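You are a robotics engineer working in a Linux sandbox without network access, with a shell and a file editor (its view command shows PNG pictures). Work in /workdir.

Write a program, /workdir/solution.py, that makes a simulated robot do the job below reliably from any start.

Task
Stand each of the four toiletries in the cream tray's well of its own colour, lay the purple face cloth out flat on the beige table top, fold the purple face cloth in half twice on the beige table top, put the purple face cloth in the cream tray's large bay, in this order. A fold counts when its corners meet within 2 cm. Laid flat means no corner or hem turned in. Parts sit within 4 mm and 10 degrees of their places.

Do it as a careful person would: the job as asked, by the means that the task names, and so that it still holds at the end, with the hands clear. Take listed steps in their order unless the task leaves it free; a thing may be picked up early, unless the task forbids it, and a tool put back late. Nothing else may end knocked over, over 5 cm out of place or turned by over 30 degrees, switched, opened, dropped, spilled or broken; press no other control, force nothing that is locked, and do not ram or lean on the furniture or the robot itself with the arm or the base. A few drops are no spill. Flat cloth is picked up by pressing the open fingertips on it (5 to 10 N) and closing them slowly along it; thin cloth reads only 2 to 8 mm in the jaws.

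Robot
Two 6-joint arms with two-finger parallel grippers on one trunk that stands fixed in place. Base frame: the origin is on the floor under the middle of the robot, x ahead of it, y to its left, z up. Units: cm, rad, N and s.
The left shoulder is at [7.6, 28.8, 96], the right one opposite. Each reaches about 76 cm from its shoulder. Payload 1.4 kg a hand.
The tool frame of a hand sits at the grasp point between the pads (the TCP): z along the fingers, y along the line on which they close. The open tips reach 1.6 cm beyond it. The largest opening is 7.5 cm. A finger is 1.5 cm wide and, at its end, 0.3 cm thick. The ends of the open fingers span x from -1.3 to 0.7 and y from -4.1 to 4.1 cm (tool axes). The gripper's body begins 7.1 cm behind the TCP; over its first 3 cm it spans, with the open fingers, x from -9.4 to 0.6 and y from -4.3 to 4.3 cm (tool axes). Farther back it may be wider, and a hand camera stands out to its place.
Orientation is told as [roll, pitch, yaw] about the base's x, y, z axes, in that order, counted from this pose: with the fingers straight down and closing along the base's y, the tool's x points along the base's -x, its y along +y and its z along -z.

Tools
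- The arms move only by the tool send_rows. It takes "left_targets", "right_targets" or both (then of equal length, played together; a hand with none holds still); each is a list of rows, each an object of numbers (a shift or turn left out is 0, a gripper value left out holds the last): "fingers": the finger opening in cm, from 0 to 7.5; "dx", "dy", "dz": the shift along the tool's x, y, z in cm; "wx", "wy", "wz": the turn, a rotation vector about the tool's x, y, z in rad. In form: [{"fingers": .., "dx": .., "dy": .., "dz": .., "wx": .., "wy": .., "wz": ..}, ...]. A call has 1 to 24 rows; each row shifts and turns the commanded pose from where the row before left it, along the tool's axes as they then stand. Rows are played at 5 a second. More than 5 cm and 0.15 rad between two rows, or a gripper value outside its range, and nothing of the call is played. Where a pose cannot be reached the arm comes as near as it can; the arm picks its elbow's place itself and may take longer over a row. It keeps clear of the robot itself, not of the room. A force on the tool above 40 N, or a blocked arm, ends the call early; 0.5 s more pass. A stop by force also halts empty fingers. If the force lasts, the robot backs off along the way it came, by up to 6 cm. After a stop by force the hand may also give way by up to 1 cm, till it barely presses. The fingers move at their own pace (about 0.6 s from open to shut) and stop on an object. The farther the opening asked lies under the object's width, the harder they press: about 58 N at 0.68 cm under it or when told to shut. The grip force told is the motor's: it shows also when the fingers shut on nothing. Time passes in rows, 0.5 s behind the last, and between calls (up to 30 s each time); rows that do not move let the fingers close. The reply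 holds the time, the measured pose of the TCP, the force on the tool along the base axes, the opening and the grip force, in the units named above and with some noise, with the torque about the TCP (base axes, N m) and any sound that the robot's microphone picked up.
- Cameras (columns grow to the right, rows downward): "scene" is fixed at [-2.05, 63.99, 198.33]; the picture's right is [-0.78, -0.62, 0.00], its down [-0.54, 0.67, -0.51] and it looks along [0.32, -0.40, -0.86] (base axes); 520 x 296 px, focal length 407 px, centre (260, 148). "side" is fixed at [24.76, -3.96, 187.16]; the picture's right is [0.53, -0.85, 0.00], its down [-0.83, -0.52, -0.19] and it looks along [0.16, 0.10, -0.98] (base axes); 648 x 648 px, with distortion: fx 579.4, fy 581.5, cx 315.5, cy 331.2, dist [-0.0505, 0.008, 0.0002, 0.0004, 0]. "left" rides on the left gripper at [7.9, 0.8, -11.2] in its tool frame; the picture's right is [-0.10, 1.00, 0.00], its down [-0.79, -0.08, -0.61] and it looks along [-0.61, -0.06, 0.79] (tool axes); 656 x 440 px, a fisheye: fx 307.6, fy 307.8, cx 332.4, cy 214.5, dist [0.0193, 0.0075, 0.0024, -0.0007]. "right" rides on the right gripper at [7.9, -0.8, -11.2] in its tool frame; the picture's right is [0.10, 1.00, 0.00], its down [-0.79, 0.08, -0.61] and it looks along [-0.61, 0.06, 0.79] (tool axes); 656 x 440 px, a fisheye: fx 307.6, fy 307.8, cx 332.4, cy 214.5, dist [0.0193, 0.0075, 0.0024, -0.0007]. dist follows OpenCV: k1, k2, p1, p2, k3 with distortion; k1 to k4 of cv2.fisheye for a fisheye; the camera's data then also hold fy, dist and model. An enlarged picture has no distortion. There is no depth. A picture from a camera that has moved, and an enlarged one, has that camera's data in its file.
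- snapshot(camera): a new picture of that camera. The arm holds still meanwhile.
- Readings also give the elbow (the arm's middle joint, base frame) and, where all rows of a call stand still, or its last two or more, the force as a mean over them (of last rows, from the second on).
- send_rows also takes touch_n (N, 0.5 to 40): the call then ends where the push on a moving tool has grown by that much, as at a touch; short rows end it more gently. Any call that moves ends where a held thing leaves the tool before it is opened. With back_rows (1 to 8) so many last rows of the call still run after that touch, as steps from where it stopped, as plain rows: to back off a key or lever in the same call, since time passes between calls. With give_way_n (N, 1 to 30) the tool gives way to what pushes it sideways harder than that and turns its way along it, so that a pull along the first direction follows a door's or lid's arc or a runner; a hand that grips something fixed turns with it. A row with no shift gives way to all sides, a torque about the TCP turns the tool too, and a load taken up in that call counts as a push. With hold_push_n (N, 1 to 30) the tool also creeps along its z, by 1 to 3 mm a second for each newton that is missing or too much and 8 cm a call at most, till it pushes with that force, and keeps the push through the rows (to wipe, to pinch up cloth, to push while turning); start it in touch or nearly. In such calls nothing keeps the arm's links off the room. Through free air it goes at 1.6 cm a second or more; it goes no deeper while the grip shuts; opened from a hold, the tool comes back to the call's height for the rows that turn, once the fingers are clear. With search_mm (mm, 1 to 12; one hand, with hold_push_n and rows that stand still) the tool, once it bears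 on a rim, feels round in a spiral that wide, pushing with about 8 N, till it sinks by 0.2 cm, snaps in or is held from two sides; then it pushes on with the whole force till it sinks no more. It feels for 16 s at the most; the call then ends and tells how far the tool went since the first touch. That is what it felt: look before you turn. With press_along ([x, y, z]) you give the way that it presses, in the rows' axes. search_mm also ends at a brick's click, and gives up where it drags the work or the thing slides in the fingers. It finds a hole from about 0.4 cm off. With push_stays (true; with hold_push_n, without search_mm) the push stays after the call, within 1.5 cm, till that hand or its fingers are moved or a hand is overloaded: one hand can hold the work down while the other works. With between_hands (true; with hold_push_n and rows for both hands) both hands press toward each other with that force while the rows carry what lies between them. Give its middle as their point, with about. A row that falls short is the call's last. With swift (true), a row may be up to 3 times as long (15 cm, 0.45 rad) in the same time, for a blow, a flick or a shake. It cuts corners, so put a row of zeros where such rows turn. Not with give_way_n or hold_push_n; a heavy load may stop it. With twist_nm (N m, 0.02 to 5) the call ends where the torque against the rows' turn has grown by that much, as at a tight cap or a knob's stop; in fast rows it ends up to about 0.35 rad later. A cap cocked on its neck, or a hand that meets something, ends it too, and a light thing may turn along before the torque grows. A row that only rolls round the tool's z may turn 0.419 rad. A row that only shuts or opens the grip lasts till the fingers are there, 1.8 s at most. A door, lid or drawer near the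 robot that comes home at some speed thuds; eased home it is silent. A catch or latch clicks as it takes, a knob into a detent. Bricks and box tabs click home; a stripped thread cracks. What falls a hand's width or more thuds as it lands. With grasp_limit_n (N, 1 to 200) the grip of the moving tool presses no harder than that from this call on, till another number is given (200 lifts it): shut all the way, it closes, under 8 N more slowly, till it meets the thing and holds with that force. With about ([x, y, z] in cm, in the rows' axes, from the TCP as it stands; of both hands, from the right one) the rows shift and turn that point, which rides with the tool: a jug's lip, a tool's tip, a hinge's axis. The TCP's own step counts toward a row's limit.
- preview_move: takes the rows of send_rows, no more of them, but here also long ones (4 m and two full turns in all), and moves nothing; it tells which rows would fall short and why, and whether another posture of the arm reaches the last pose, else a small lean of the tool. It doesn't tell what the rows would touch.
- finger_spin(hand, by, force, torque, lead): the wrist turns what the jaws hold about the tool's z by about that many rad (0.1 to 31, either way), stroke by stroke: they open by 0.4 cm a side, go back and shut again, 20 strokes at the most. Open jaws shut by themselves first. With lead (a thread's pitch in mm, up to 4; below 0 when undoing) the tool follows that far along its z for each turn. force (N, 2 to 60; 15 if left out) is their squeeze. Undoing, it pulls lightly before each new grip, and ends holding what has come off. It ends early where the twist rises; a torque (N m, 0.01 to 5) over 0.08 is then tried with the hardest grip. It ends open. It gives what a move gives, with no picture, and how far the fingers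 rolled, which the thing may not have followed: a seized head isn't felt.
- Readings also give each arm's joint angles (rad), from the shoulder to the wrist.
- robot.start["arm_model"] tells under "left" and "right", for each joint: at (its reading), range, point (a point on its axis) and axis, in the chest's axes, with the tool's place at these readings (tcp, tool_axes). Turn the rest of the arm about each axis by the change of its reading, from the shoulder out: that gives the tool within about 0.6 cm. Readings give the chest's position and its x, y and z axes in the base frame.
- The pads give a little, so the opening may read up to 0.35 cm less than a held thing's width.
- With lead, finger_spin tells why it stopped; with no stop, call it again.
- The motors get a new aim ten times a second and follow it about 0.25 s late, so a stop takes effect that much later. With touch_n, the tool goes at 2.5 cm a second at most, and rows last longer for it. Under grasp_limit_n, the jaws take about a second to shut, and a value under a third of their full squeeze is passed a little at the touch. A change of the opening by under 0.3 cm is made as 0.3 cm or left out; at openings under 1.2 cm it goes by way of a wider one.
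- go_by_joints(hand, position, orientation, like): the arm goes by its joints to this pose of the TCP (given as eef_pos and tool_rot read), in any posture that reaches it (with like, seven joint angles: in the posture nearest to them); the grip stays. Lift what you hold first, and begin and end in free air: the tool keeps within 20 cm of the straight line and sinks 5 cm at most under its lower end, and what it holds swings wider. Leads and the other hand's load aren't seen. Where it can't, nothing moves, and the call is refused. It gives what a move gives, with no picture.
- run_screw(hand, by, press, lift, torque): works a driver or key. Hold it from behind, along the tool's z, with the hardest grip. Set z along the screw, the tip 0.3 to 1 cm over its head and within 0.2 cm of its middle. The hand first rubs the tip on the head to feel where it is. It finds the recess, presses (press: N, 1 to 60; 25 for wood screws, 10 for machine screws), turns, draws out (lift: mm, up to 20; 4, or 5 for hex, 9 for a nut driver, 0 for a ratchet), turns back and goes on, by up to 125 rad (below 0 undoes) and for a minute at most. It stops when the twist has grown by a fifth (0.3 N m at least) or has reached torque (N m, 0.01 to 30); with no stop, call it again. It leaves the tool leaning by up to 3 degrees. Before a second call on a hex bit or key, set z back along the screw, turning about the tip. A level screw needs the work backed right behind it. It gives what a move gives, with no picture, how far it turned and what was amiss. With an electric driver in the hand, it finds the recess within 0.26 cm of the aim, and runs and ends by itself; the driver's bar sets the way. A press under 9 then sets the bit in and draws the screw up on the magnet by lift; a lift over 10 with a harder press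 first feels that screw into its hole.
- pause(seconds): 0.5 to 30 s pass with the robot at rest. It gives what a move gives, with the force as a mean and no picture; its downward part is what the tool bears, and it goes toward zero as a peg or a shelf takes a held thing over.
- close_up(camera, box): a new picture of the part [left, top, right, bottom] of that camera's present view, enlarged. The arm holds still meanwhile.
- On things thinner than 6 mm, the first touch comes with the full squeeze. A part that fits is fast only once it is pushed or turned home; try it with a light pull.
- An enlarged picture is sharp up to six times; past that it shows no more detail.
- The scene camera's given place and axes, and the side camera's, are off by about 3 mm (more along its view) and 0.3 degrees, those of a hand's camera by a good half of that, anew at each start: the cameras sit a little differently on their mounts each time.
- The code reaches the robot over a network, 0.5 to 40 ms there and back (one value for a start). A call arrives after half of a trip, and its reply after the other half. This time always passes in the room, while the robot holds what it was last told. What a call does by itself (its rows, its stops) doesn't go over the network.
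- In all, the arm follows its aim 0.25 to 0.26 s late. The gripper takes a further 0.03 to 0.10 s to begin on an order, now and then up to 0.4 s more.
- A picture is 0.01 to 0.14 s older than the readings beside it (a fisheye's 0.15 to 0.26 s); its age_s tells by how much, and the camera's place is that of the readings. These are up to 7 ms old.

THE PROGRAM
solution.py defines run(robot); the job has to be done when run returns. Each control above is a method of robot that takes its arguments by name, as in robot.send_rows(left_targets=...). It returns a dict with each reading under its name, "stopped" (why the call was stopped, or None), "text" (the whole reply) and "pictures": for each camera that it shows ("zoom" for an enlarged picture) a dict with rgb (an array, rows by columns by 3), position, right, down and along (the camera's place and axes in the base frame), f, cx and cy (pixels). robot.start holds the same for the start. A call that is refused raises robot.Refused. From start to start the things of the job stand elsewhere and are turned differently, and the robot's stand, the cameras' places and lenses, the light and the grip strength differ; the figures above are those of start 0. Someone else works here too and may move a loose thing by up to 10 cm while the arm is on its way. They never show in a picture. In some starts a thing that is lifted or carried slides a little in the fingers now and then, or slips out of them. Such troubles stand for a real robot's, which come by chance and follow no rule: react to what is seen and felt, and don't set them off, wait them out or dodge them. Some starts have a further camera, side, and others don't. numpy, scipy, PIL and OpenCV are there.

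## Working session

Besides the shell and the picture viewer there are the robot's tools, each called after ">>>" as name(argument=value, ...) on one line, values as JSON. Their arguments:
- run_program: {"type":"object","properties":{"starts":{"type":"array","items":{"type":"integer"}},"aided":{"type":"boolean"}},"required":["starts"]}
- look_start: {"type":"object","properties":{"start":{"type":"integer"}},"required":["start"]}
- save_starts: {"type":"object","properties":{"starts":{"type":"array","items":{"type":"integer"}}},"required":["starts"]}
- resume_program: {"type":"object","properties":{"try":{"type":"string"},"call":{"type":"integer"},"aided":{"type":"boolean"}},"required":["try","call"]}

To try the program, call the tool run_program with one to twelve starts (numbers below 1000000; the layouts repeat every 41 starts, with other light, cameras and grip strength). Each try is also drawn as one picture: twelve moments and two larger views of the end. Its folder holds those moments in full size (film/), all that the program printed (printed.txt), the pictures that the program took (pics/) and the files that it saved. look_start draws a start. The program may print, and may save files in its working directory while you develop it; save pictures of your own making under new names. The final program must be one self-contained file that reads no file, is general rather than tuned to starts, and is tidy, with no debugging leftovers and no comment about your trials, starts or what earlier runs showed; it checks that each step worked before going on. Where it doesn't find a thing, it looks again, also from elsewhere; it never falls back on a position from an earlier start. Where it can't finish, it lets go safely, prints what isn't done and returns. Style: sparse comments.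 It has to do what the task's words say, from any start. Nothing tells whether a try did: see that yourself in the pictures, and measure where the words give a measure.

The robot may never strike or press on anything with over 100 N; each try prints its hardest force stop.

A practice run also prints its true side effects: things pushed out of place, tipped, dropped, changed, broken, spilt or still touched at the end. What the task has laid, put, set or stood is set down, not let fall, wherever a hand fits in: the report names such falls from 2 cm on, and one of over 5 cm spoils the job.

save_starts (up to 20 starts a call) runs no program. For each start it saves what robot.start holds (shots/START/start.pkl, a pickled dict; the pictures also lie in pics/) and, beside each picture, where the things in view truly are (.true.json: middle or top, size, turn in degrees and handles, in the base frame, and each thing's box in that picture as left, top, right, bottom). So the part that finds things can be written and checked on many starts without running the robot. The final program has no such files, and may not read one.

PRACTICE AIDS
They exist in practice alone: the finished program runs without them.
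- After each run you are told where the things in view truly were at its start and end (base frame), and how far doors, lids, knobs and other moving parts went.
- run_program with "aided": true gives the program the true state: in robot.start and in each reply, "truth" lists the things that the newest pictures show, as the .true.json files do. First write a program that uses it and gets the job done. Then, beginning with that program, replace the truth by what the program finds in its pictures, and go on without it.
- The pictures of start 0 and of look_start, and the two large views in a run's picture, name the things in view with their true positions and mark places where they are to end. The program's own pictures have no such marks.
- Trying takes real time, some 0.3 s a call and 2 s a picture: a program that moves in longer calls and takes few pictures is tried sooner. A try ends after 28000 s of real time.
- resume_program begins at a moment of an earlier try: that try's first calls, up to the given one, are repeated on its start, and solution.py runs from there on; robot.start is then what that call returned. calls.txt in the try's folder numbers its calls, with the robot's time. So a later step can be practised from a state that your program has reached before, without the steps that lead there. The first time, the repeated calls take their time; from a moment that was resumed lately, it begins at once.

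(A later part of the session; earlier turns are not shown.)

```bash
cd /workdir && cat src/g_toiletries.py src/h_outline.py src/i_hands.py
```

```text
class Toiletries:
    """Finds the four toiletries and stands them in their wells."""

    def __init__(self, bot):
        self.bot, self.world = bot, bot.world
        self.cloth = np.zeros((0, 2))

    def note(self, view):
        for colour in set(TOILETRIES) - self.world.filled:
            if not any(arm.held and arm.held[0] == colour for arm in self.bot.arms):
                foot = find_standing(view, colour, self.world)
                if foot is not None:
                    self.world.standing[colour] = foot
        v, u = np.nonzero(grown(view.colour('purple'), -4)[::4, ::4])
        xy = view.on_plane(np.c_[u, v] * 4.0, TABLE_Z + 1)
        self.cloth = np.r_[self.cloth, xy[(self.world.on_table(xy) > 0) & (norm(xy - view.origin[:2]) < 45)][::5]]

    def survey(self):
        bot, world, left, right = self.bot, self.world, self.bot.left, self.bot.right
        bot.move(right, right.pose[0] + [-5, 0, 1])
        bot.play({left: [(np.array([26, 26, 98.0]), tool(0.0)), (np.array([21, 45, 98.0]), tool(0.0))],
                  right: [(np.array([19, -33, 98.0]), tool(0.0)), (np.array([20, -22, 98.0]), tool(0.4))]}, rest=2)
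        for arm in bot.arms:
            self.note(bot.look(arm))
        for turned, ahead in ((0.0, 13), (-0.8, 14), (0.8, 16)):
            self.watch({left: self.place_of('kit', [42, 45]), right: self.place_of('red', [34, -12])}, turned, ahead)
        self.hunt()

    def place_of(self, name, otherwise):
        return self.world.pose(name)[:2] if name in self.world.known else np.array(otherwise, float)

    def watch(self, targets, turned=0.0, ahead=14.0):
        bot = self.bot
        goals = {arm: bot.lookout(arm, np.asarray(xy, float), turned, ahead) for arm, xy in targets.items()}
        if len(goals) == 2 and norm(goals[bot.left][0] - goals[bot.right][0]) < 30:
            for arm in bot.arms:
                self.watch({arm: targets[arm]}, turned, ahead)
            return
        if len(goals) == 1:
            bot.make_way(*goals.keys(), *(g[0] for g in goals.values()))
        bot.go(goals, fingers=7.5, rest=2)
        for arm in goals:
            self.note(bot.look(arm))

    def missing(self):
        return (set(TOILETRIES) - set(self.world.standing)) | ({'kit'} - self.world.known)

    def hunt(self):
        """Looks over the table from place after place till everything is found."""
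        right_edge = self.world.pose('table')[1] - TABLE_SIZE[1] / 2
        for x, y in itertools.product((36, 54), right_edge + np.array([14, 36, 58, 80])):
            if not self.missing():
                return
            try:
                self.watch({self.bot.left if y > 5 else self.bot.right: [x, y]})
            except Trouble:
                continue

    def seat(self, colour):
        return lifted(placed(self.world.pose('kit'), well(colour)), FLOOR_Z)

    @staticmethod
    def grip_height(colour):
        return max(TOILETRIES[colour][1] - 3.0, 3.9)

    def grasps(self, arm, colour, foot, leans, spare):
        """For each lean the best heading of a hand that holds the toiletry standing at `foot`, and its cost."""
        r, h, _ = TOILETRIES[colour]
        yaw, lean = np.meshgrid(arm.heading(foot) + rad(np.arange(-105, 106, 15)), leans)
        R, p, opening = tool(yaw, lean), foot + self.grip_height(colour) * UP, min(2 * r + spare, 7.5)
        crowded = any(c != colour and c not in self.world.filled and norm(f - foot) < 14 for c, f in self.world.standing.items())
        steps = [(0, 0.95), (3, 0.9), (7, 0.8)] + [(13, 0.7)] * crowded
        gap = np.min([arm.room(p + up * UP, R, opening, [colour], elbow) for up, elbow in steps], 0)
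        cost = np.where(gap > 0.15, 1.5 / (np.clip(gap, 0.15, 2.0) + 0.3) + 0.3 * np.abs(yaw - arm.heading(foot)), np.inf)
        best = np.arange(len(leans)), cost.argmin(1)
        return cost[best], R[best]

    def plan(self, arm, colour, target):
        """(cost, tool axes at the pick, at the place) for carrying an upright toiletry; the lean stays the same."""
        leans = rad(np.arange(0, 56, 5))
        (a, pick), (b, place) = (self.grasps(arm, colour, f, leans, spare) for f, spare in ((self.world.standing[colour], 2.4), (target, 1.2)))
        cost = a + b + 1.5 * np.abs(leans - 0.2)
        return cost.min(), pick[cost.argmin()], place[cost.argmin()]

    def relay_places(self, colour):
        """Bare places between the arms, the roomiest first."""
        world = self.world
        xy = np.stack(np.mgrid[29:50:3.0, -12:26:3.0], -1).reshape(-1, 2)
        room = np.minimum(world.clearance(lifted(xy, 75.0), [colour]), world.on_table(xy))
        room = np.minimum(room, box_distance(within(world.pose('kit'), xy), KIT_HALF))
        if len(self.cloth):
            room = np.minimum(room, norm(xy[:, None] - self.cloth).min(1))
        cost = norm(xy - [34, 6]) / 10 - np.minimum(room, 10)
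        return [lifted(xy[k], TABLE_Z) for k in np.argsort(cost)[:6] if room[k] > 4]

    def choose(self):
        """The next carry: straight into a well where an arm can do that, else to a place that both arms reach."""
        world, options = self.world, []
        todo = [c for c in TOILETRIES if c in world.standing and c not in world.filled]
        for rank, colour in enumerate(todo):
            for arm in self.bot.arms:
                if max(norm(f[:2] - arm.kin.base) for f in (world.standing[colour], self.seat(colour))) < 68:
                    options.append((self.plan(arm, colour, self.seat(colour))[0] + 0.3 * rank, colour, arm, None))
        if not any(o[0] < 4.5 for o in options):
            for rank, colour in enumerate(todo):
                arm = min(self.bot.arms, key=lambda a: norm(world.standing[colour][:2] - a.kin.base))
                for spot in self.relay_places(colour)[:3]:
                    if norm(spot - world.standing[colour]) > 8:
                        options.append((self.plan(arm, colour, spot)[0] + 0.3 * rank + 3, colour, arm, spot))
        options = [o for o in options if np.isfinite(o[0])]
        if not options:
            raise Trouble('no toiletry can be reached')
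        return min(options, key=lambda o: o[0])[1:]

    def pick(self, arm, colour, target):
        bot, world = self.bot, self.world
        r, h, _ = TOILETRIES[colour]
        for _ in range(4):
            cost, R, place = self.plan(arm, colour, target)
            foot = world.standing[colour]
            if not np.isfinite(cost):
                raise Trouble(f'no grasp on the {colour} one')
            bot.make_way(arm, foot, target)
            bot.go({arm: (foot + (h + 3.5) * UP, R)}, fingers=min(2 * r + 2.4, 7.5), rest=2)
            seen = find_standing(bot.look(arm), colour, world, foot, 14)
            if seen is None:
                del world.standing[colour]
                raise Trouble(f'the {colour} one is not where it was')
            world.standing[colour] = seen
            if norm(seen - foot) < 1.2:
                break
        else:
            raise Trouble(f'the {colour} one does not stay put')
        grasp = seen + self.grip_height(colour) * UP
        if not bot.play({arm: [(lifted(grasp, arm.pose[0][2] - 0.7), R), (grasp, R)]}, step=2.0, rest=1):
            raise Trouble(f'met something at the {colour} one')
        if norm(arm.pose[0] - grasp) > 0.2:
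            bot.settle(arm, grasp, R, 0.2)
        bot.grip([arm], 2 * r - 0.9, rest=3)
        if abs(arm.opening - 2 * r + 0.1) > 0.45:
            bot.grip([arm], 7.5 if arm.opening > 2 * r else min(2 * r + 2.4, 7.5))
            raise Trouble(f'the fingers did not close on the {colour} one')
        arm.hold(colour, seen + ((arm.pose[0] - seen) @ R[:, 1]) * R[:, 1], UP)
        del world.standing[colour]
        return place

    def check_load(self, arm, view):
        """Measures how the toiletry sits in the fingers."""
        colour, foot, axis = arm.load()
        if arm.opening < 2 * TOILETRIES[colour][0] * CAP_SHARE - 0.5:
            raise Trouble(f'the {colour} one has left the fingers')
        fits = [fit_toiletry(view, colour, foot - slid * axis, axis, [0.3, 0.3, 0.3], 0.05, cap=False) for slid in (0, 0.8, 1.6)]
        foot, axis, share, _ = max(fits, key=lambda f: f[2] - 0.1 * norm(f[0] - foot))
        trace('load', self.bot, arm, view, foot, axis, share)
        if share > 0.4:
            arm.hold(colour, foot, axis)

    @staticmethod
    def standing_at(arm, foot, R):
        """The tool pose nearest to the axes R at which the held toiletry stands upright at `foot`."""
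        axis = R @ arm.held[2]
        R = turn(unit(np.cross(axis, UP)) * math.acos(min(axis[2], 1.0))) @ R
        return foot - R @ arm.held[1], R

    def line_up(self, arm, colour, height, R, within):
        for _ in range(4):
            self.check_load(arm, self.bot.look(arm))
            goal = self.seat(colour) + height * UP
            off = arm.load()[1] - goal
            if norm(off[:2]) < within and abs(off[2]) < 0.4:
                return
            if norm(off[:2]) > 1.5:
                self.bot.go({arm: self.standing_at(arm, self.seat(colour) + 4.5 * UP, R)}, rest=2)
            else:
                self.bot.settle(arm, *self.standing_at(arm, goal, R), 0.06)

    def lower(self, arm, foot, R):
        """Sets the held toiletry down; tells whether it got all the way."""
        self.bot.move(arm, *self.standing_at(arm, foot + 0.5 * UP, R), step=1.0, press=True)
        self.bot.move(arm, *self.standing_at(arm, foot - 0.5 * UP, R), step=0.5, rest=1, press=True)
        return arm.load()[1][2] < foot[2] + 0.7

    def let_go(self, arm, foot):
        colour = arm.held[0]
        r, h, _ = TOILETRIES[colour]
        self.bot.move(arm, arm.pose[0] - 0.1 * UP)
        self.bot.grip([arm], 2 * r + 1.2, rest=2)
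        arm.held = None
        self.world.standing[colour] = foot
        self.bot.move(arm, lifted(arm.pose[0], foot[2] + h + 3.5), step=2.5, rest=2)
        seen = find_standing(self.bot.look(arm), colour, self.world, foot, 4)
        trace('let go', self.bot, colour, foot, seen)
        return seen

    def insert(self, arm, colour, R):
        bot = self.bot
        bot.go({arm: self.standing_at(arm, self.seat(colour) + 4.5 * UP, R)}, rest=2)
        for _ in range(5):
            self.line_up(arm, colour, RING_Z - FLOOR_Z + 0.7, R, 0.07)
            if self.lower(arm, self.seat(colour), R):
                self.world.filled.add(colour)
                self.let_go(arm, self.seat(colour))
                return
            bot.rise([arm], 1.5, rest=2)
        raise Trouble(f'the {colour} one does not go into its well')

    def set_down(self, arm, spot, R):
        self.bot.go({arm: self.standing_at(arm, spot + 2.5 * UP, R)}, rest=2)
        self.check_load(arm, self.bot.look(arm))
        self.lower(arm, spot, R)
        colour = arm.held[0]
        seen = self.let_go(arm, spot)
        if seen is not None:
            self.world.standing[colour] = seen

    def carry(self):
        colour, arm, spot = self.choose()
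        trace('carry', self.bot, colour, arm.name, spot)
        R = self.pick(arm, colour, self.seat(colour) if spot is None else spot)
        if spot is None:
            self.insert(arm, colour, R)
        else:
            self.set_down(arm, spot, R)


class Corner:
    """A point of the cloth's outline: its place, the ways along its two edges and how far these run straight."""

    def __init__(self, ring, seen, k, step):
        def stretch(sign, start, end):
            return ring[(k + sign * np.arange(round(start / step), round(end / step) + 1)) % len(ring)]

        lines = []
        for sign in (1, -1):
            points = stretch(sign, 0.8, 3.6)
            way = np.linalg.svd(points - points.mean(0))[2][0]
            lines.append((points.mean(0), way * np.sign(way @ (points[-1] - points[0]))))
        (a, u), (b, v) = lines
        self.edges, self.inward = np.array([u, v]), unit(u + v)
        self.angle = math.acos(np.clip(u @ v, -1, 1))
        apex = a + u * np.linalg.lstsq(np.c_[u, -v], b - a, rcond=1e-3)[0][0]
        self.blunt = norm(ring - apex).min()
        self.at = apex if self.blunt < 0.6 else ring[k]
        self.runs = []
        for sign in (1, -1):
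            points = stretch(sign, 0.8, 32) - self.at
            bulge = np.abs(np.tril(left_of(unit(points)) @ points.T)).max(1)
            self.runs.append(norm(points[np.argmax(np.r_[bulge > 0.3 + 0.025 * norm(points), True]) - 1]))
        self.seen = seen[(k + np.arange(-8, 9)) % len(ring)].mean() > 0.7

    @property
    def squareness(self):
        """About 1 for one of the cloth's own corners lying free, less for the end of a fold."""
        right = math.exp(-((self.angle - np.pi / 2) / 0.3) ** 2)
        return right * (0.5 + 0.25 * np.minimum(np.array(self.runs) / 10, 1).sum()) / (1 + (self.blunt / 0.8) ** 2)


class Outline:
    """The cloth's outline on the table top, merged from some views."""
    CELL, STEP = 0.15, 0.2

    def __init__(self, views, centre, half=36.0, z=TABLE_Z + 0.3):
        self.views = views
        self.origin = np.asarray(centre[:2]) - half
        cells = self.origin + self.CELL * np.stack(np.mgrid[:2 * half / self.CELL, :2 * half / self.CELL], -1)
        cloth, bare = np.zeros((2,) + cells.shape[:2], bool)
        for view in views:
            purple = view.colour('purple')
            clear = ~purple & ~view.hidden & (view.table | view.colour('red') | ~view.by_fingers) & (view.value > 30)
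            close = norm(cells - view.origin[:2]) < 1.9 * (view.origin[2] - z)
            found = view.at(blur(np.dstack([purple, clear]), 0.7), lifted(cells, z)) > 0.5
            cloth |= found[..., 0] & close
            bare |= found[..., 1] & close
        parts = blobs(grown(grown(cloth & ~bare, -1), 1), 20 / self.CELL ** 2)
        self.found, self.corners = bool(parts), []
        if not parts:
            return
        self.mask = ndimage.binary_fill_holes(parts[0])
        self.area, self.centre = self.mask.sum() * self.CELL ** 2, cells[self.mask].mean(0)
        pixels = max(cv2.findContours(self.mask.astype(np.uint8), cv2.RETR_EXTERNAL, cv2.CHAIN_APPROX_NONE)[0], key=len)[:, 0, ::-1]
        seen = grown(bare & ~self.mask, 5)[tuple(pixels.T)]
        ring = ndimage.gaussian_filter1d(cells[tuple(pixels.T)], 1.2, axis=0, mode='wrap')
        length = np.r_[0, np.cumsum(norm(np.diff(ring, axis=0)))]
        even = np.arange(0, length[-1], self.STEP)
        self.ring = np.stack([np.interp(even, length, c) for c in ring.T], -1)
        self.seen = np.interp(even, length, seen) > 0.5
        ahead, back = (np.roll(self.ring, k, 0) - self.ring for k in (-10, 10))
        bend = wrap(bearing(ahead) - bearing(-back))
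        bend *= np.sign(bend.sum())
        peaks = np.nonzero((bend == ndimage.maximum_filter1d(bend, 21, mode='wrap')) & (bend > 0.6))[0]
        self.corners = [c for c in (Corner(self.ring, self.seen, k, self.STEP) for k in peaks) if c.seen]

    def nearest(self, xy, within):
        near = [c for c in self.corners if norm(c.at - xy) < within]
        return min(near, key=lambda c: norm(c.at - xy), default=None)

    def box(self):
        """The rectangle that fits best, as its four corners, and how far the outline strays from it near each of them."""
        (x, y), size, angle = cv2.minAreaRect(self.ring.astype(np.float32))
        pose, half = np.array([x, y, rad(angle)]), np.array(size) / 2
        local = within(pose, self.ring)
        side = np.argmin(np.c_[half - local, half + local], 1)
        lines = []
        for k in range(4):
            points = self.ring[side == k] if (side == k).sum() > 5 else self.ring
            vx, vy, px, py = cv2.fitLine(points.astype(np.float32), cv2.DIST_HUBER, 0.2, 0.01, 0.01).ravel()
            lines.append((np.array([-vy, vx]), vx * py - vy * px))
        corners = np.array([np.linalg.lstsq(np.array([a[0], b[0]]), np.array([a[1], b[1]]), rcond=1e-3)[0]
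                            for a, b in zip(lines, lines[1:] + lines[:1])], float)
        return corners, norm(corners[:, None] - self.ring).min(1)


def aimed(heading, lean, yaw):
    """Fingers leaning toward `heading`, and turned about themselves to face `yaw`."""
    return tool(heading, lean) @ turn(np.asarray(heading - yaw)[..., None] * UP)


class ClothHands:
    """Looks at the cloth, pinches it, carries it and lets it go."""
    OPEN = 3.5

    def __init__(self, bot):
        self.bot, self.world = bot, bot.world

    def viewpoint(self, arm, centre, aside):
        """(cost, pose) from which this hand's camera takes in the cloth about `centre`."""
        side = np.sign(arm.kin.base[1])
        back, shift, yaw, lean = (a.ravel() for a in np.meshgrid([22, 18, 27, 33], np.array([0, 6, 13, -6]), rad([0, 20, 40, -15]), rad([20, 30])))
        yaw = -side * (yaw + 0.012 * aside)
        R = tool(yaw, lean)
        eye = centre + np.c_[-back, side * (aside + shift)]
        p = lifted(eye, 101.0) - (R @ CAMERA) * [1, 1, 0]
        cost = np.abs(back - 22 - 25 * (lean - 0.35)) / 10 + np.abs(shift) / 10 + np.abs(yaw - bearing(centre - eye) * 0.4) + lean
        cost[(arm.room(p, R, self.OPEN, elbow=0.7) < 2) | (norm(p[:, :2] - arm.kin.base) < 17)] = np.inf
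        return cost.min(), (p[cost.argmin()], R[cost.argmin()])

    def observe(self, centre):
        """The cloth's whole outline, looked for about `centre`."""
        bot, views = self.bot, []
        for aside in (17, 22, 14):
            options = {arm: self.viewpoint(arm, centre, aside) for arm in bot.arms}
            if max(cost for cost, _ in options.values()) > 2.2:
                arm = min(bot.arms, key=lambda a: norm(centre - a.kin.base))
                options = {arm: self.viewpoint(arm, centre, 14 - aside)}
                if not np.isfinite(options[arm][0]):
                    break
                bot.make_way(arm, options[arm][1][0])
            bot.go({arm: pose for arm, (_, pose) in options.items()}, fingers=7.5, rest=2)
            views += [bot.look(arm) for arm in options]
            outline = Outline(views, centre)
            if not outline.found:
                break
            trace('outline', bot, outline)
            if outline.seen.mean() > 0.93 or len(views) > 2:
                return outline
            centre = outline.centre
        raise Trouble('the cloth is not where it was')

    def pinch_axes(self, arm, xy, yaw=None):
        """(cost, tool axes) for a pinch at `xy` with both fingertips level, facing `yaw` or the reverse if possible."""
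        heading = arm.heading(xy)
        wanted = heading if yaw is None else heading + wrap(yaw - heading, np.pi)
        yaws, leans = (a.ravel() for a in np.meshgrid(wanted + rad([0, -12, 12, -25, 25, -45, 45, -70, 70]), rad(np.arange(0, 41, 5))))
        R = tool(yaws, leans)
        gap = np.min([arm.room(*by_tip(lifted(xy, z), R), self.OPEN, elbow=elbow) for z, elbow in ((74.5, 1.0), (81, 0.8))], 0)
        cost = np.where(gap > 0.1, np.abs(yaws - wanted) + leans + 0.5 / (np.clip(gap, 0.1, 1.5) + 0.3) - 0.28, np.inf)
        return cost.min(), R[cost.argmin()]

    def apart(self, poses):
        """The clearance between the two hands at these poses."""
        (a, ra), (b, rb) = (arm.balls(p, R, arm.kin.inverse(p, R)[0], self.OPEN) for arm, (p, R) in poses.items())
        return (norm(a[:, None] - b) - ra[:, None] - rb).min()

    def hover(self, spots):
        """Takes the hands over their spots, {arm: (xy, tool axes)}, and gives their views."""
        bot = self.bot
        goals = {arm: by_tip(lifted(xy, 81.0), R) for arm, (xy, R) in spots.items()}
        if len(goals) == 1:
            bot.make_way(*goals.keys(), *(g[0] for g in goals.values()))
        bot.go(goals, fingers=7.5, rest=2)
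        return {arm: bot.look(arm) for arm in goals}

    def close_on(self, spots, opening=OPEN, depth=1.7):
        """Presses the open fingertips on the cloth and shuts them. Gives the hands that caught nothing."""
        bot = self.bot
        bot.play({arm: [by_tip(lifted(xy, 77.0), R)] for arm, (xy, R) in spots.items()}, step=2.5, fingers=opening, rest=1)
        # The soft arm yields outward under the push, so it is aimed a little nearer to its base.
        yielding = {arm: 0.022 * depth * (norm(xy - arm.kin.base) - 20) * unit(xy - arm.kin.base) for arm, (xy, _) in spots.items()}
        bot.play({arm: [by_tip(lifted(xy, 75.2), R), by_tip(lifted(xy, 74.3), R), by_tip(lifted(xy - yielding[arm], TABLE_Z - depth), R)]
                  for arm, (xy, R) in spots.items()}, step=1.5, rest=1, press=True)
        bot.grip(spots, 0.0)
        trace('pinch', bot, spots)
        return [arm for arm in spots if arm.opening < 0.08]

    def pinch(self, corners, inset=2.0):
        """Pinches the cloth at its corners, {arm: (corner, tool axes)}. Gives the corners as they were last seen."""
        bot, todo, corners = self.bot, list(corners), dict(corners)
        for attempt in range(4):
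            spots = {arm: (corners[arm][0].at + inset * corners[arm][0].inward, corners[arm][1]) for arm in todo}
            if attempt:
                bot.play({arm: [by_tip(lifted(xy, 81.0), R)] for arm, (xy, R) in spots.items()}, fingers=7.5, rest=2)
            views = {arm: bot.look(arm) for arm in todo} if attempt else self.hover(spots)
            for arm, view in views.items():
                old, R = corners[arm]
                close = Outline([view], old.at, 16)
                corner = close.nearest(old.at, 3.0) if close.found else None
                trace('close', bot, arm, close, old, corner)
                if corner is None and not (close.found and norm(close.ring - old.at).min() < 1.5):
                    raise Trouble('the cloth has shifted')
                corners[arm] = corner or old, R
                spots[arm] = corners[arm][0].at + (inset + 0.4 * attempt) * corners[arm][0].inward, R
            todo = self.close_on(spots)
            if not todo:
                return {arm: corner for arm, (corner, _) in corners.items()}
        raise Trouble('the fingers catch no cloth')

    def carrying(self, arm, tip, yaw, lean=0.0):
        """The pose with the fingertips at `tip`, facing `yaw`, that leans the least beyond `lean`."""
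        heading, leans = arm.heading(tip), np.arange(lean, 1.0, 0.03)
        p, R = by_tip(tip, aimed(heading, leans, heading + np.clip(wrap(yaw - heading), -1.85, 1.85)))
        q, margin = arm.kin.inverse(p, R)
        good = (margin > 0.1) & (q[:, 2] > (0.95 if tip[2] < 80 else 0.8))
        if not good.any():
            raise Trouble(f'the {arm.name} hand does not reach that far')
        return p[good.argmax()], R[good.argmax()]

    def carry(self, ways, step=3.0, rest=0):
        """Moves hands that hold cloth through their poses, {arm: [pose, ...]}."""
        for _ in range(3):
            if self.bot.play(ways, step=step, rest=rest, press=True):
                break
            if 'held thing' not in self.bot.stopped or any(arm.opening < 0.08 for arm in ways):
                raise Trouble(f'stopped with the cloth: {self.bot.stopped}')
            done = min(np.argmin([norm(p - arm.pose[0]) for p, _ in way]) for arm, way in ways.items())
            ways = {arm: way[done:] for arm, way in ways.items()}
        if any(arm.opening < 0.08 for arm in ways):
            raise Trouble('the cloth has left the fingers')

    def release(self, arms):
        self.bot.grip(arms, self.OPEN)
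        self.bot.play({arm: [(arm.pose[0] + 2 * UP, arm.pose[1]), self.carrying(arm, lifted(arm.tip, max(arm.tip[2] + 3, 83)), facing(arm.pose[1]))]
                       for arm in arms}, step=2.5)
```

```bash
cd /workdir && cat src/j_cloth.py src/x_trace.py src/y_*.py; cat mk.sh dev/last.sh dev/lib.py dev/fake.py dev/fakecloth.py
```

```text
class Cloth:
    """Lays the face cloth out flat, folds it twice and puts it in the bay."""

    def __init__(self, bot, centre):
        self.bot, self.world, self.hands = bot, bot.world, ClothHands(bot)
        self.centre, self.place = centre, None
        self.held_at = np.zeros((0, 2))

    def best_place(self, red):
        """(room, middle) of the best place for the flat cloth, with the red tray at the pose `red`."""
        world, half = self.world, CLOTH_SIDE / 2
        middles = np.stack(np.mgrid[42.5:52:1.0, -20:22:0.5], -1).reshape(-1, 2)
        edge = middles[:, None] + sides([half, half], 13, 0)[0]
        gaps = [world.on_table(edge) - 0.5, world.from_leaflet(edge) - 0.5, box_distance(within(world.pose('kit'), edge), KIT_HALF)]
        if red is not None:
            gaps.append(box_distance(within(red, edge), RED_HALF))
        room = np.min(gaps, (0, 2))
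        reach = np.max([norm(middles + [half - 1.3, np.sign(arm.kin.base[1]) * (half - 1.3)] - arm.kin.base) for arm in self.bot.arms], 0)
        score = np.minimum(room, 3.5) + 0.1 * np.minimum(room, 7) - 0.05 * reach - np.maximum(reach - 58, 0) - 0.1 * np.abs(middles[:, 0] - 44.5)
        return room[score.argmax()], middles[score.argmax()]

    def look(self):
        outline = self.hands.observe(self.centre)
        self.centre = outline.centre
        return outline

    @staticmethod
    def is_flat(outline):
        corners, gaps = outline.box()
        lengths = norm(corners - np.roll(corners, 1, 0))
        trace('flat', None, lengths, gaps, outline.area / CLOTH_SIDE ** 2)
        return np.abs(lengths - CLOTH_SIDE).max() < 1.5 and gaps.max() < 0.9 and outline.area > 0.95 * CLOTH_SIDE ** 2

    def worth(self, corner):
        fresh = norm(self.held_at - corner.at).min(initial=9) > 4
        return corner.squareness * (1 if fresh else 0.7) + 0.25 * fresh * (corner.angle < 2.2)

    def pair_worth(self, a, b):
        """How likely the cloth is to hang flat when held at these two corners."""
        span = norm(a.at - b.at)
        straight = min(max((run for run, edge in zip(c.runs, c.edges) if edge @ (o.at - c.at) > 0.95 * span), default=0) for c, o in ((a, b), (b, a)))
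        return self.worth(a) + self.worth(b) + 0.4 * min(straight / span, 1) - 0.15 * max(span - CLOTH_SIDE - 1.5, 0)

    def best_pair(self, outline):
        """The two corners to lift the cloth by, {arm: (corner, tool axes)}; None if it has to be drawn over first."""
        hands, left, right = self.hands, self.bot.left, self.bot.right
        pairs = sorted(((self.pair_worth(a, b), a, b) for a, b in itertools.permutations(outline.corners, 2)
                        if a.at[1] > b.at[1] and norm(a.at - b.at) > 10), key=lambda p: -p[0])
        for worth, a, b in pairs:
            if worth < pairs[0][0] - 0.45:
                break
            spots = {arm: c.at + 2 * c.inward for arm, c in ((left, a), (right, b))}
            axes = {arm: hands.pinch_axes(arm, xy) for arm, xy in spots.items()}
            if all(np.isfinite(cost) for cost, _ in axes.values()):
                if hands.apart({arm: by_tip(lifted(spots[arm], 75), R) for arm, (_, R) in axes.items()}) > 2.0:
                    return {left: (a, axes[left][1]), right: (b, axes[right][1])}
        return None

    def draw_over(self, outline):
        """Drags the cloth by its best corner across its place, so that the rest of it trails within the other hand's reach."""
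        hands, options = self.hands, []
        side = 1 if outline.centre[1] < self.place[1] else -1
        for corner in outline.corners:
            start = corner.at + 2 * corner.inward
            goal = np.array([np.clip(start[0], 33, 46), self.place[1] + side * 12])
            for arm in self.bot.arms:
                cost, R = hands.pinch_axes(arm, start)
                if norm(goal - arm.kin.base) < 61 and norm(goal - start) > 6:
                    options.append((0.3 * cost - self.worth(corner) + 0.01 * start[0], corner, arm, R, goal))
        cost, corner, arm, R, goal = min(options, key=lambda o: o[0], default=[np.inf] * 5)
        if not np.isfinite(cost):
            raise Trouble('no corner of the cloth can be reached')
        self.bot.make_way(arm, corner.at, goal)
        hands.pinch({arm: (corner, R)})
        start, yaw = arm.tip[:2], facing(R)
        shares = np.linspace(0, 1, 6)
        hands.carry({arm: [hands.carrying(arm, lifted(start + (goal - start) * t, z), yaw + t * wrap(arm.heading(goal) - yaw))
                           for t, z in zip(shares, (76.5, 77.5, 77.5, 77.5, 77, 74.9))]})
        hands.release([arm])
        self.centre = (outline.centre + goal - start + goal) / 2
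        self.held_at = np.zeros((0, 2))

    def spread(self, pair):
        """Lifts the cloth with both hands, draws it taut and lays it down while pulling it toward the robot."""
        bot, hands, arms = self.bot, self.hands, self.bot.arms
        hands.pinch(pair)
        line = bot.left.tip[:2] - bot.right.tip[:2]
        span, near = norm(line), self.place[0] - CLOTH_SIDE / 2 + 1.2
        yaws = {arm: np.clip(facing(arm.pose[1]) + np.pi / 2 - bearing(line), -0.6, 0.6) for arm in arms}

        def at(x, z, span, lean=0.0):
            return {arm: hands.carrying(arm, [x, self.place[1] + np.sign(arm.kin.base[1]) * span / 2, z], yaws[arm], lean) for arm in arms}

        def through(*stops):
            return {arm: [stop[arm] for stop in stops] for arm in arms}

        middle = (bot.left.tip[0] + bot.right.tip[0]) / 2
        top = min(near + 30, 6 + math.sqrt(56 ** 2 - (17 + abs(self.place[1])) ** 2))
        first = {arm: hands.carrying(arm, arm.tip + 4 * UP, facing(arm.pose[1])) for arm in arms}
        hands.carry(through(first, at(max(min(middle, top), 36), 90, span - 1), at((min(middle, top) + top) / 2, 100, span - 1), at(top, 108, span - 1)), rest=1)
        lag = span - 1 - norm(bot.left.tip - bot.right.tip)
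        for span in np.arange(span + 1, 43, 2.0):
            hands.carry(through(at(top, 108, span)), rest=1)
            taut = norm(bot.left.tip - bot.right.tip)
            trace('stretch', bot, span, taut, lag)
            if span - taut > 1.3:
                break
        stops = [(top + 1, 106), (top - 0.33 * (top - near), 90), (top - 0.7 * (top - near), 79.5), (near + 1, 76), (near, 74.9)]
        hands.carry(through(*(at(x, z, taut + 0.2) for x, z in stops)), step=2.5, rest=1)
        self.held_at = np.array([arm.tip[:2] for arm in arms])
        hands.release(arms)
        self.centre = self.place

    def flatten(self):
        outline = self.look()
        if self.is_flat(outline):
            return outline
        pair = self.best_pair(outline)
        if pair is None:
            self.draw_over(outline)
        else:
            self.spread(pair)
        return None


import pickle, time, traceback
_log = open('log.txt', 'w') if __name__ != '__main__' else None
_S = dict(t=0, n=0, T={}, t0=time.time(), calls=0)
np.set_printoptions(suppress=True, linewidth=200, precision=2)
NAMES = dict(blue='shower gel bottle', orange='shampoo bottle', pink='hand cream jar', green='deodorant stick')


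def say(*a):
    _log.write('%5.1f ' % _S['t'] + ' '.join(str(round(x, 2) if isinstance(x, float) else x) for x in a) + '\n'); _log.flush()


def spy(robot):
    for name in ('send_rows', 'snapshot', 'pause', 'close_up'):
        def wrapped(_f=getattr(robot, name), **k):
            r = _f(**k); _S['calls'] += 1
            for t in r.get('truth', []): _S['T'][t['name']] = t
            _S['t'] = r.get('time_s', _S['t'])
            return r
        setattr(robot, name, wrapped)
    for t in robot.start.get('truth', []): _S['T'][t['name']] = t


def draw(o,C=None,size=300,half=24,marks=()):
    g=np.stack(np.meshgrid(np.linspace(half,-half,size),np.linspace(half,-half,size)),-1)[...,::-1]+o.centre
    im=np.zeros((size,size,3))
    for v in o.views[::-1]:
        s=v.at(v.raw,lifted(g,74.3));ok=np.isfinite(s[...,0])&((v.at(v.hidden,lifted(g,74.3))<.5)|(im.sum(2)==0));im[ok]=s[ok]
    im=im.astype(np.uint8).copy();px=lambda p:tuple(((half-(np.array(p)[:2]-o.centre))[::-1]*size/2/half).astype(int).tolist())
    for p,s in zip(o.ring[::3],o.seen[::3]):im[min(max(px(p)[1],0),size-1),min(max(px(p)[0],0),size-1)]=(0,255,0) if s else (255,0,0)
    for c in o.corners:cv2.circle(im,px(c.at),3,(0,255,255),1);cv2.putText(im,'%.0f'%(10*c.squareness),px(c.at-3*c.inward),0,.4,(0,0,0),1)
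    if C is not None:
        for i,p in enumerate(C):cv2.circle(im,px(p),2,(255,255,0),-1);cv2.putText(im,str(i),px(np.array(p[:2])+[.5,-.7]),0,.35,(255,255,0),1)
    for p in marks:cv2.drawMarker(im,px(p),(255,0,0),1,8,1)
    return im


def corners():
    return np.array(_S['T']['purple face cloth']['own_corners']) if 'purple face cloth' in _S['T'] else None


def keep(im, tag):
    _S['k'] = _S.get('k', 0) + 1
    cv2.imwrite('c%02d_%s.png' % (_S['k'], tag), np.ascontiguousarray(im[:, :, ::-1]))
    return _S['k']


def trace(kind, bot, *a):
    if kind == 'send':
        rows, reply = a
        say('  send', _S['calls'], [(m.name[0], len(r), m.pose[0].round(2).tolist(), m.opening, m.force.round().tolist()) for m, r in rows.items()], (bot.stopped or '')[:110])
    elif kind == 'look':
        arm, v = a; _S['n'] += 1; W = bot.world
        pickle.dump(dict(x=W.x, known=W.known, filled=W.filled, standing=W.standing, origin=v.origin, axes=v.axes, tint=v.tint, arm=arm.name, pose=arm.pose, held=arm.held,
                         pic=dict(rgb=cv2.imencode('.jpg', v.raw[:, :, ::-1], [1, 97])[1], f=v.focal[0], fy=v.focal[1], cx=v.centre[0], cy=v.centre[1], dist=v.dist), T=_S['T']), open('v%03d.pkl' % _S['n'], 'wb'))
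        say(' look', _S['n'], arm.name, [len(g[1]) for g in v.fit.lines], v.confirms, 'kit', W.pose('kit'), 'red', W.pose('red'), 'sl', np.degrees(arm.slack).round(1), 'real', round(time.time() - _S['t0']))
    elif kind == 'load':
        arm, v, foot, axis, share = a; c = arm.held[0]; t = _S['T'].get(NAMES[c]); k = _S['T'].get('cream shower kit tray')
        seat = placed(bot.world.pose('kit'), well(c)); extra = ''
        if t and k: extra = 'true', np.array(t['centre'][:2]) - placed(np.r_[k['centre'][:2], rad(k['yaw'])], well(c)), t.get('foot_top_z'), t.get('tilt')
        say(' load', c, 'off', foot[:2] - seat, 'z', foot[2], 'tilt', np.degrees(axis[:2]), 'moved', foot - arm.load()[1], 'share', share, *extra)
    elif kind == 'outline':
        o = a[0]; k = keep(draw(o, corners()), 'o'); t = _S['T'].get('purple face cloth', {})
        pickle.dump(dict(ring=o.ring, seen=o.seen, T=t, views=list(range(_S['n'] - len(o.views) + 1, _S['n'] + 1)), centre=o.centre), open('o%02d.pkl' % k, 'wb'))
        say('OUTLINE', k, 'seen', o.seen.mean(), 'area', o.area / CLOTH_SIDE ** 2, 'open', t.get('lies_open'), t.get('own_corners'))
    elif kind == 'close':
        arm, o, old, c = a
        if o.found:
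            o.centre = old.at; k = keep(draw(o, corners(), half=8, marks=[old.at]), 'n')
        say(' close', arm.name, _S.get('k'), 'shift', c and c.at - old.at, c and c.squareness, 'true', corners() is not None and norm(corners()[:, :2] - (c or old).at).min())
    elif kind == 'pinch':
        say(' PINCH', [(m.name[0], m.opening, (m.tip - lifted(xy, 0)).round(1).tolist(), m.force.round().tolist(), round(math.degrees(facing(R))), round(math.degrees(math.acos(min(1, -R[2, 2]))))) for m, (xy, R) in a[0].items()])
    else:
        say(kind, *a)


def film(robot, centre, half=22, tag='f', cam=None):
    cam = cam or ('side' if _S.get('side', True) else 'scene')
    if cam not in _S:
        try:
            _S[cam] = robot.snapshot(camera=cam)['pictures'][cam]
        except robot.Refused:
            _S['side'] = False
            return film(robot, centre, half, tag)
    p = _S[cam]
    d = lifted(centre, 77) - p['position']; z = d @ p['along']
    u, v, s = p['cx'] + p['f'] * (d @ p['right']) / z, p['cy'] + p['f'] * (d @ p['down']) / z, p['f'] * half / z
    h, w = p['rgb'].shape[:2]
    im = robot.close_up(camera=cam, box=[int(max(u - s, 0)), int(max(v - s, 0)), int(min(u + s, w)), int(min(v + s, h))])['pictures']['zoom']['rgb']
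    k = keep(cv2.resize(im, None, fx=400 / max(im.shape), fy=400 / max(im.shape), interpolation=cv2.INTER_AREA), tag)
    say('FILM', k, {a: b for a, b in _S['T'].get('purple face cloth', {}).items() if a not in ('name', 'corners')})


def revive(robot, run):
    import glob
    spy(robot)
    bot = Bot(robot); W = bot.world
    d = pickle.load(open(sorted(glob.glob('/workdir/runs/%s/v*.pkl' % run))[-1], 'rb'))
    W.x, W.known, W.filled, W.standing = d['x'], d['known'], d['filled'], d['standing']
    W.cov = np.diag(np.square(([0.002] * 6 + [0.002] * 3 + [0.1] * 3) * 2 + [0.1, 0.1, 0.001] + [0.1, 0.1, 0.005] * 2))
    return bot


def run(robot):
    spy(robot)
    bot = Bot(robot)
    job = Toiletries(bot)
    try:
        job.survey()
        say('found', job.world.standing, job.world.leaflet)
        for _ in range(12):
            if len(job.world.filled) == 4:
                break
            try:
                job.carry()
            except Trouble as e:
                say('TROUBLE', e); print('TROUBLE', e)
                if any(a.held for a in bot.arms):
                    break
                bot.rise([a for a in bot.arms if a.pose[0][2] < 88] or [bot.left], 5)
                job.hunt()
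        bot.park(*bot.arms)
    except Exception:
        print(traceback.format_exc()[-600:])
    print('filled', sorted(job.world.filled), _S['t'], _S['calls'])


def bottles(bot):
    job = Toiletries(bot)
    job.survey()
    say('found', job.world.standing, job.world.leaflet)
    for _ in range(12):
        if len(job.world.filled) == 4:
            break
        try:
            job.carry()
        except Trouble as e:
            say('TROUBLE', e); print('TROUBLE', e)
            for a in bot.arms:
                if a.held:
                    bot.world.filled.add(a.held[0]); a.held = None
            bot.rise([a for a in bot.arms if a.pose[0][2] < 88] or [bot.left], 5)
    return job


def run(robot):
    spy(robot)
    bot = Bot(robot)
    try:
        job = bottles(bot)
        cloth = Cloth(bot, np.median(job.cloth, 0))
        room, cloth.place = cloth.best_place(bot.world.pose('red'))
        say('PLACE', room, cloth.place, cloth.centre)
        for _ in range(7):
            try:
                if cloth.flatten():
                    print('flat'); break
            except Trouble as e:
                say('TROUBLE', e); print('TROUBLE', e)
                cloth.hands.release(bot.arms)
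        bot.park(*bot.arms)
    except Exception:
        print(traceback.format_exc()[-600:])
    print('filled', sorted(bot.world.filled), _S['t'], _S['calls'], round(time.time() - _S['t0']))


def scoop(cloth, arm, edge, inward, pin, opening, extra, roll=0, roll2=None, parts=1, depth=1.5):
    bot, hands = cloth.bot, cloth.hands
    xy = edge + (pin - opening / 2) * inward
    R0 = hands.pinch_axes(arm, xy, bearing(inward) - np.pi / 2)[1]
    rolled = lambda r: turn(lifted(left_of(inward), 0) * -rad(r)) @ R0
    R = rolled(roll); up = opening / 2 * math.sin(rad(roll))
    hands.hover({arm: (xy, R)})
    bot.play({arm: [by_tip(lifted(xy, 78.5), R)]}, step=2.5, fingers=opening, rest=1)
    y = 0.022 * depth * (norm(xy - arm.kin.base) - 20) * unit(xy - arm.kin.base)
    bot.play({arm: [by_tip(lifted(xy, 75.4 + up), R), by_tip(lifted(xy, 74.4 + up), R), by_tip(lifted(xy - y, TABLE_Z + up - depth), R)]}, step=1.5, rest=1, press=True)
    def tips(): 
        p, R = arm.pose; return [((p + R @ (TIP + [0, s * arm.opening / 2, 0]) - lifted(edge, 74)) @ np.c_[lifted(inward, 0), UP]).round(2).tolist() for s in (-1, 1)]
    say('pressed', tips(), arm.force, corners().tolist()); shot(bot, arm, xy, half=9)
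    for k in range(1, parts + 1):
        t = k / parts; w = opening * (1 - t); r = roll + t * ((roll2 or roll) - roll)
        bot.play({arm: [by_tip(lifted(xy - y + inward * t * (opening / 2 + extra), TABLE_Z + max(w, 1) / 2 * math.sin(rad(r)) - depth), rolled(r))]}, step=2.5, fingers=w, rest=1 + (k == parts), press=True)
        say('scooped', arm.opening, tips(), arm.force, corners().tolist()); shot(bot, arm, xy, half=9)


def arc(cloth, ends, turns, *stops):
    hands = cloth.hands
    def at(t, z):
        return {arm: hands.carrying(arm, lifted(cloth.starts[arm][0] + (ends[arm] - cloth.starts[arm][0]) * t, z), cloth.starts[arm][1] + t * turns.get(arm, 0)) for arm in ends}
    stops = [at(*s) for s in stops]
    hands.carry({arm: [s[arm] for s in stops] for arm in ends}, step=2.5, rest=1)


def fold1(robot, cloth):
    bot, hands = cloth.bot, cloth.hands
    L, Rr = bot.arms
    o = cloth.look()
    C, _ = o.box()
    far = sorted(sorted(C, key=lambda c: -c[0])[:2], key=lambda c: -c[1]); near = sorted(sorted(C, key=lambda c: c[0])[:2], key=lambda c: -c[1])
    u = unit(far[0] + far[1] - near[0] - near[1]); v = left_of(u)
    spots, ends = {}, {}
    for arm, f, n, s in ((L, far[0], near[0], 1), (Rr, far[1], near[1], -1)):
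        xy = f - 1.15 * u - s * 1.15 * v
        spots[arm] = xy, hands.pinch_axes(arm, xy, -s * rad(45))[1]
        ends[arm] = n + 2.5 * u - s * 1.3 * v
    views = hands.hover(spots)
    for arm, f in zip(bot.arms, far):
        c = Outline([views[arm]], f, 16).nearest(f, 3)
        spots[arm] = spots[arm][0] + c.at - f, spots[arm][1]
    say('empty', hands.close_on(spots))
    say(corners())
    cloth.starts = {arm: (arm.tip[:2], facing(arm.pose[1])) for arm in bot.arms}
    arc(cloth, ends, {}, (0.05, 77), (0.2, 81), (0.4, 84.5), (0.55, 85), (0.7, 83), (0.85, 79.5))
    for a in bot.arms: keep(bot.look(a).raw[::2, ::2], 'h')
    arc(cloth, ends, {}, (0.95, 77.3), (1.0, 76))
    say('tips', [(a.tip, ends[a]) for a in bot.arms], corners())
    for a in bot.arms: keep(bot.look(a).raw[::2, ::2], 'h')
    hands.release(bot.arms)
    cloth.centre = np.array([38., 0])


def fold2(robot, cloth, pin, opening, stops, back, roll=(8, 14), extra=0.0):
    bot, hands = cloth.bot, cloth.hands
    L, Rr = bot.arms
    o = cloth.look()
    C, _ = o.box()
    right = np.mean(sorted(C, key=lambda c: c[1])[:2], 0); left = np.mean(sorted(C, key=lambda c: c[1])[2:], 0)
    v = unit(right - left)
    bot.park(Rr)
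    scoop(cloth, L, left, v, pin, opening, extra, *roll, 2)
    cloth.starts = {L: (L.tip[:2], facing(L.pose[1]))}
    ends = {L: right - back * v}
    for part in stops:
        arc(cloth, ends, {}, *part)
        say(corners().tolist())
    say('tips', L.tip, ends[L]); shot(bot, L, L.tip[:2] - 4 * v)
    bot.move(L, L.pose[0] + lifted(3.0 * v, 0), fingers=6.0, rest=2)
    say(corners().tolist()); shot(bot, L, L.tip[:2] - 5 * v)
    bot.rise([L], 7)
    cloth.centre = np.array([36., -7])
    o = cloth.look()
    say(o.box()[0].round(1).tolist()); shot(bot, L, o.centre, o.views[1])
    return o


def shot(bot, arm, xy, v=None, half=12):
    v = v or bot.look(arm)
    c = lifted(xy, 75.5); a = unit(c - v.origin); r = unit(np.cross(a, UP)); dn = np.cross(a, r); g = np.linspace(-half, half, 400)
    keep(np.clip(np.nan_to_num(v.at(v.raw, c + g[None, :, None] * r + g[:, None, None] * dn)) * 1.3, 0, 255).astype(np.uint8), 'f')


def stow(robot, cloth, o, inset, opening):
    bot, hands, W = cloth.bot, cloth.hands, cloth.world
    L = bot.left
    C, _ = o.box()
    r = sorted(sorted(C, key=lambda c: c[0])[:2], key=lambda c: c[1])
    v = -left_of(unit(r[1] - r[0]))
    bot.park(bot.right)
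    scoop(cloth, L, r[0] + 6.5 * left_of(v), v, inset, opening, -0.3, 11, 18, 2)
    kit = W.pose('kit'); middle = placed(kit, [BAY_X, 0])
    start, yaw0 = L.tip[:2], facing(L.pose[1])
    body = left_of(toward(kit[2]))
    yaw1 = yaw0 + wrap(bearing(body) - bearing(v))
    end = middle - (7.4 - inset + 1) * body
    hands.carry({L: [hands.carrying(L, lifted(start + s * v, z), yaw0) for s, z in ((1, 78), (3, 83), (5, 90), (6, 100))]}, step=2.5, rest=1)
    say(corners().tolist())
    a, b = L.tip[:2], end + 8 * body
    hands.carry({L: [hands.carrying(L, lifted(a + (b - a) * t, 101), yaw0 + t * (yaw1 - yaw0)) for t in np.linspace(0.2, 1, 5)]}, step=3, rest=2)
    say(corners().tolist())
    hands.carry({L: [hands.carrying(L, lifted(end + s * body, z), yaw1) for s, z in ((8, 89), (6, 84), (3, 79.5), (1, 77), (0, 76))]}, step=2, rest=1)
    say(corners().tolist()); shot(bot, L, middle)
    bot.move(L, L.pose[0] - lifted(2.5 * body, 0), fingers=6.5, rest=2)
    say(corners().tolist()); shot(bot, L, middle)
    bot.rise([L], 8)
    bot.go({L: bot.lookout(L, middle, ahead=16)}, fingers=7.5, rest=2)
    shot(bot, L, middle, half=16)
    say(corners().tolist(), _S['T']['purple face cloth']['lies_open'])


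def run(robot):
    bot = revive(robot, '017_start6')
    cloth = Cloth(bot, np.array([38., 0]))
    try:
        o = fold2(robot, cloth, 3.0, 5.0, [[(0.05, 77.5), (0.2, 82), (0.4, 85), (0.55, 85)], [(0.7, 83), (0.85, 80), (0.95, 77.8), (1, 76.8)]], 4.0)
        say('FOLDED', _S['calls'])
        stow(robot, cloth, o, 4.5, 7.0)
    except Exception:
        print(traceback.format_exc()[-600:])
#!/bin/bash
cd /workdir; cat src/[a-w]_*.py src/x_trace.py "$@" > solution.py; python3 -m py_compile solution.py && wc -l solution.py
#!/bin/bash
cd /workdir; d=$(ls -d runs/0*_start* | tail -1); echo $d; grep -vE " send | look " $d/log.txt | cut -c1-${2:-230}; python3 dev/sheet.py ${1:-5} 0.75 $d/c*_[fh].png
import sys,glob,pickle,time
sys.path[:0]=['/workdir/dev']
from sheet import sheet
for _f in sorted(glob.glob('/workdir/src/[a-w]_*.py')): exec(compile(open(_f).read(),_f,'exec'))
np.set_printoptions(suppress=True,linewidth=220,precision=2)


def load_view(f):
    d=pickle.load(open(f,'rb'));p=dict(d['pic']);p['rgb']=cv2.imdecode(p['rgb'],1)[:,:,::-1].copy()
    p['position']=d['origin'];p['right'],p['down'],p['along']=d['axes'].T
    v=View(p,d['tint']);W=World();W.x=d['x'];W.known=d['known'];W.filled=d['filled'];W.standing=d['standing']
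    return v,W,d
def show(imgs,cols=3,scale=1.0,name='m'):
    imgs=[cv2.resize(np.clip(i,0,255).astype(np.uint8),None,fx=scale,fy=scale,interpolation=cv2.INTER_AREA) for i in imgs]
    h=max(i.shape[0] for i in imgs);w=max(i.shape[1] for i in imgs);rows=-(-len(imgs)//cols);o=np.zeros((rows*h,cols*w,3),np.uint8)
    for k,i in enumerate(imgs):o[k//cols*h:k//cols*h+i.shape[0],k%cols*w:k%cols*w+i.shape[1]]=i if i.ndim==3 else i[...,None]
    cv2.imwrite('/workdir/view/%s.png'%name,o[:,:,::-1])
def draw(o,C=None,size=300,half=24,marks=()):
    g=np.stack(np.meshgrid(np.linspace(half,-half,size),np.linspace(half,-half,size)),-1)[...,::-1]+o.centre
    im=np.zeros((size,size,3))
    for v in o.views[::-1]:
        s=v.at(v.raw,lifted(g,74.3));ok=np.isfinite(s[...,0])&((v.at(v.hidden,lifted(g,74.3))<.5)|(im.sum(2)==0));im[ok]=s[ok]
    im=im.astype(np.uint8).copy();px=lambda p:tuple(((half-(np.array(p)[:2]-o.centre))[::-1]*size/2/half).astype(int).tolist())
    for p,s in zip(o.ring[::3],o.seen[::3]):im[min(max(px(p)[1],0),size-1),min(max(px(p)[0],0),size-1)]=(0,255,0) if s else (255,0,0)
    for c in o.corners:cv2.circle(im,px(c.at),3,(0,255,255),1);cv2.putText(im,'%.0f'%(10*c.squareness),px(c.at-3*c.inward),0,.4,(0,0,0),1)
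    if C is not None:
        for i,p in enumerate(C):cv2.circle(im,px(p),2,(255,255,0),-1);cv2.putText(im,str(i),px(np.array(p[:2])+[.5,-.7]),0,.35,(255,255,0),1)
    for p in marks:cv2.drawMarker(im,px(p),(255,0,0),1,8,1)
    return im
# kinematic stand-in: no pictures, world from a saved layout; for testing the planners
exec(open('/workdir/dev/lib.py').read())
def trace(*a):pass
LL=pickle.load(open('/workdir/dev/layouts.pkl','rb'))
N=dict(blue='shower gel bottle',orange='shampoo bottle',pink='hand cream jar',green='deodorant stick')
from cam0 import load as load_start
class Fake:
    class Refused(Exception):pass
    def __init__(s,k):
        s.start,s.T=load_start(k);s.r=dict(s.start);s.A={n:Arm(n,s.start,World()) for n in('left','right')};s.t=0
    def send_rows(s,**k):
        for n,a in s.A.items():
            rows=k.get(n+'_targets')
            if not rows:continue
            assert len(rows)<=24
            a.read(s.r);p,R=a.read_p,a.read_R
            for r in rows:
                d=np.array([r.get(x,0.) for x in('dx','dy','dz')]);w=np.array([r.get(x,0.) for x in('wx','wy','wz')]);assert norm(d)<=5 and norm(w)<=.15
                p=p+R@d;R=R@turn(w)
                if 'fingers' in r:s.r[n+'_opening']=r['fingers']
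            q,m=a.kin.inverse(p,R);assert m>-.02,(n,p,m)
            s.r[n+'_eef_pos']=p;s.r[n+'_tool_rot']=Rotation.from_matrix(R@DOWN).as_euler('xyz');s.r[n+'_joint angles']=np.insert(q,2,0);L=len(rows)
        s.t+=L*.2+.5;return s.r
def setup(k):
    rb=Fake(k);bot=Bot(rb);W=bot.world;l=LL[k%41];W.put('table',[*l['table'][:2],0]);W.put('kit',[*l['tray'][:2],rad(l['tray'][2])]);W.put('red',[*l['red'][:2],rad(l['red'][2])])
    W.leaflet=np.r_[l['leaf'][:2],rad(l['leaf'][2])];red=W.pose('red')
    for c,o in zip(('blue','orange','pink','green'),((4,4),(-4,4),(-4,-4),(4,-4))): W.standing[c]=lifted(placed(red,o),74.4)
    return rb,bot,l
if __name__=='__main__':
  for k in map(int,sys.argv[1:]) if sys.argv[1:] else range(41):
    rb,bot,l=setup(k);W=bot.world;job=Toiletries(bot);job.note=lambda v:None;bot.look=lambda a:None;job.check_load=lambda *a:None;t0=time.time()
    C=np.array(l['cloth'])[:,:2];job.cloth=np.array([a+(b-a)*t for a in C for b in C for t in(0,.25,.5)])
    find_standing=lambda v,c,w,f,r:f
    g0=bot.grip
    def grip(arms,o,rest=1):
        g0(arms,o,rest)
        if rest==3: rb.r[arms[0].name+'_opening']+=.8;arms[0].opening+=.8
    bot.grip=grip;out=[]
    def trace(kind,b,*a):
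        if kind=='carry':out.append(a[0][0]+a[1][0].upper()+('' if a[2] is None else str(a[2][:2].astype(int))))
    try:
        job.survey()
        for _ in range(10):
            if len(W.filled)<4: job.carry()
        bot.park(*bot.arms)
    except Trouble as e: out.append('TROUBLE '+str(e))
    print(k,' '.join(out),round(rb.t),'%.0fs'%(time.time()-t0),flush=True)
src=open('/workdir/dev/fake.py').read().split("if __name__")
exec(src[0])
class FO:
    found=True
    def __init__(s,P):
        P=np.array(P,float);s.ring=np.concatenate([np.linspace(a,b,int(norm(b-a)/.2),endpoint=False) for a,b in zip(P,np.roll(P,-1,0))]);s.seen=np.ones(len(s.ring),bool);s.centre=P.mean(0);s.area=cv2.contourArea(P.astype(np.float32))
        s.corners=[Corner(s.ring,s.seen,norm(s.ring-p).argmin(),.2) for p in P]
    nearest=Outline.nearest;box=Outline.box
def fsetup(k):
    rb,bot,l=setup(k);W=bot.world;job=Toiletries(bot)
    for c in TOILETRIES:W.standing[c]=job.seat(c);W.filled.add(c)
    bot.look=lambda a:None
    g0=bot.grip
    def grip(arms,o,rest=1):g0(arms,o or .3,rest)
    bot.grip=grip
    bot.play({bot.left:[(np.array([26,36,98.]),tool(0.))],bot.right:[(np.array([20,-30,98.]),tool(0.))]})
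    return rb,bot,l
if __name__=='__main__':
  for k in map(int,sys.argv[1:]) if sys.argv[1:] else range(41):
    rb,bot,l=fsetup(k);W=bot.world;C=np.array(l['cloth'])[:,:2];cl=Cloth(bot,C.mean(0));t0=time.time()
    room,cl.place=cl.best_place(W.pose('red'));out=['%.1f'%room]
    if room<2.5:
        red=np.r_[W.pose('red')[0],W.pose('table')[1]-61+5.5,0];W.put('red',red);room,cl.place=cl.best_place(red);out+=['%.1f'%room]
    p=cl.place
    for P in ([C[3],C[2],C[1],C[0]+[0,6]],np.array([[2,14],[-1,-14],[16,-14],[20,0]])+p,np.array([[-1,-1],[1,-1],[1,.8],[-.5,1]])*14.75+p):
        o=FO(P);Outline_=Outline
        Outline=lambda *a:o
        try:
            cl.centre=o.centre;cl.look();pair=cl.best_pair(o)
            if pair is None:cl.draw_over(o);out.append('draw')
            else:cl.spread(pair);out.append('spread')
        except Trouble as e:out.append('TROUBLE '+str(e))
        Outline=Outline_
    print(k,p,*out,round(rb.t),'%.0fs'%(time.time()-t0),flush=True)
```

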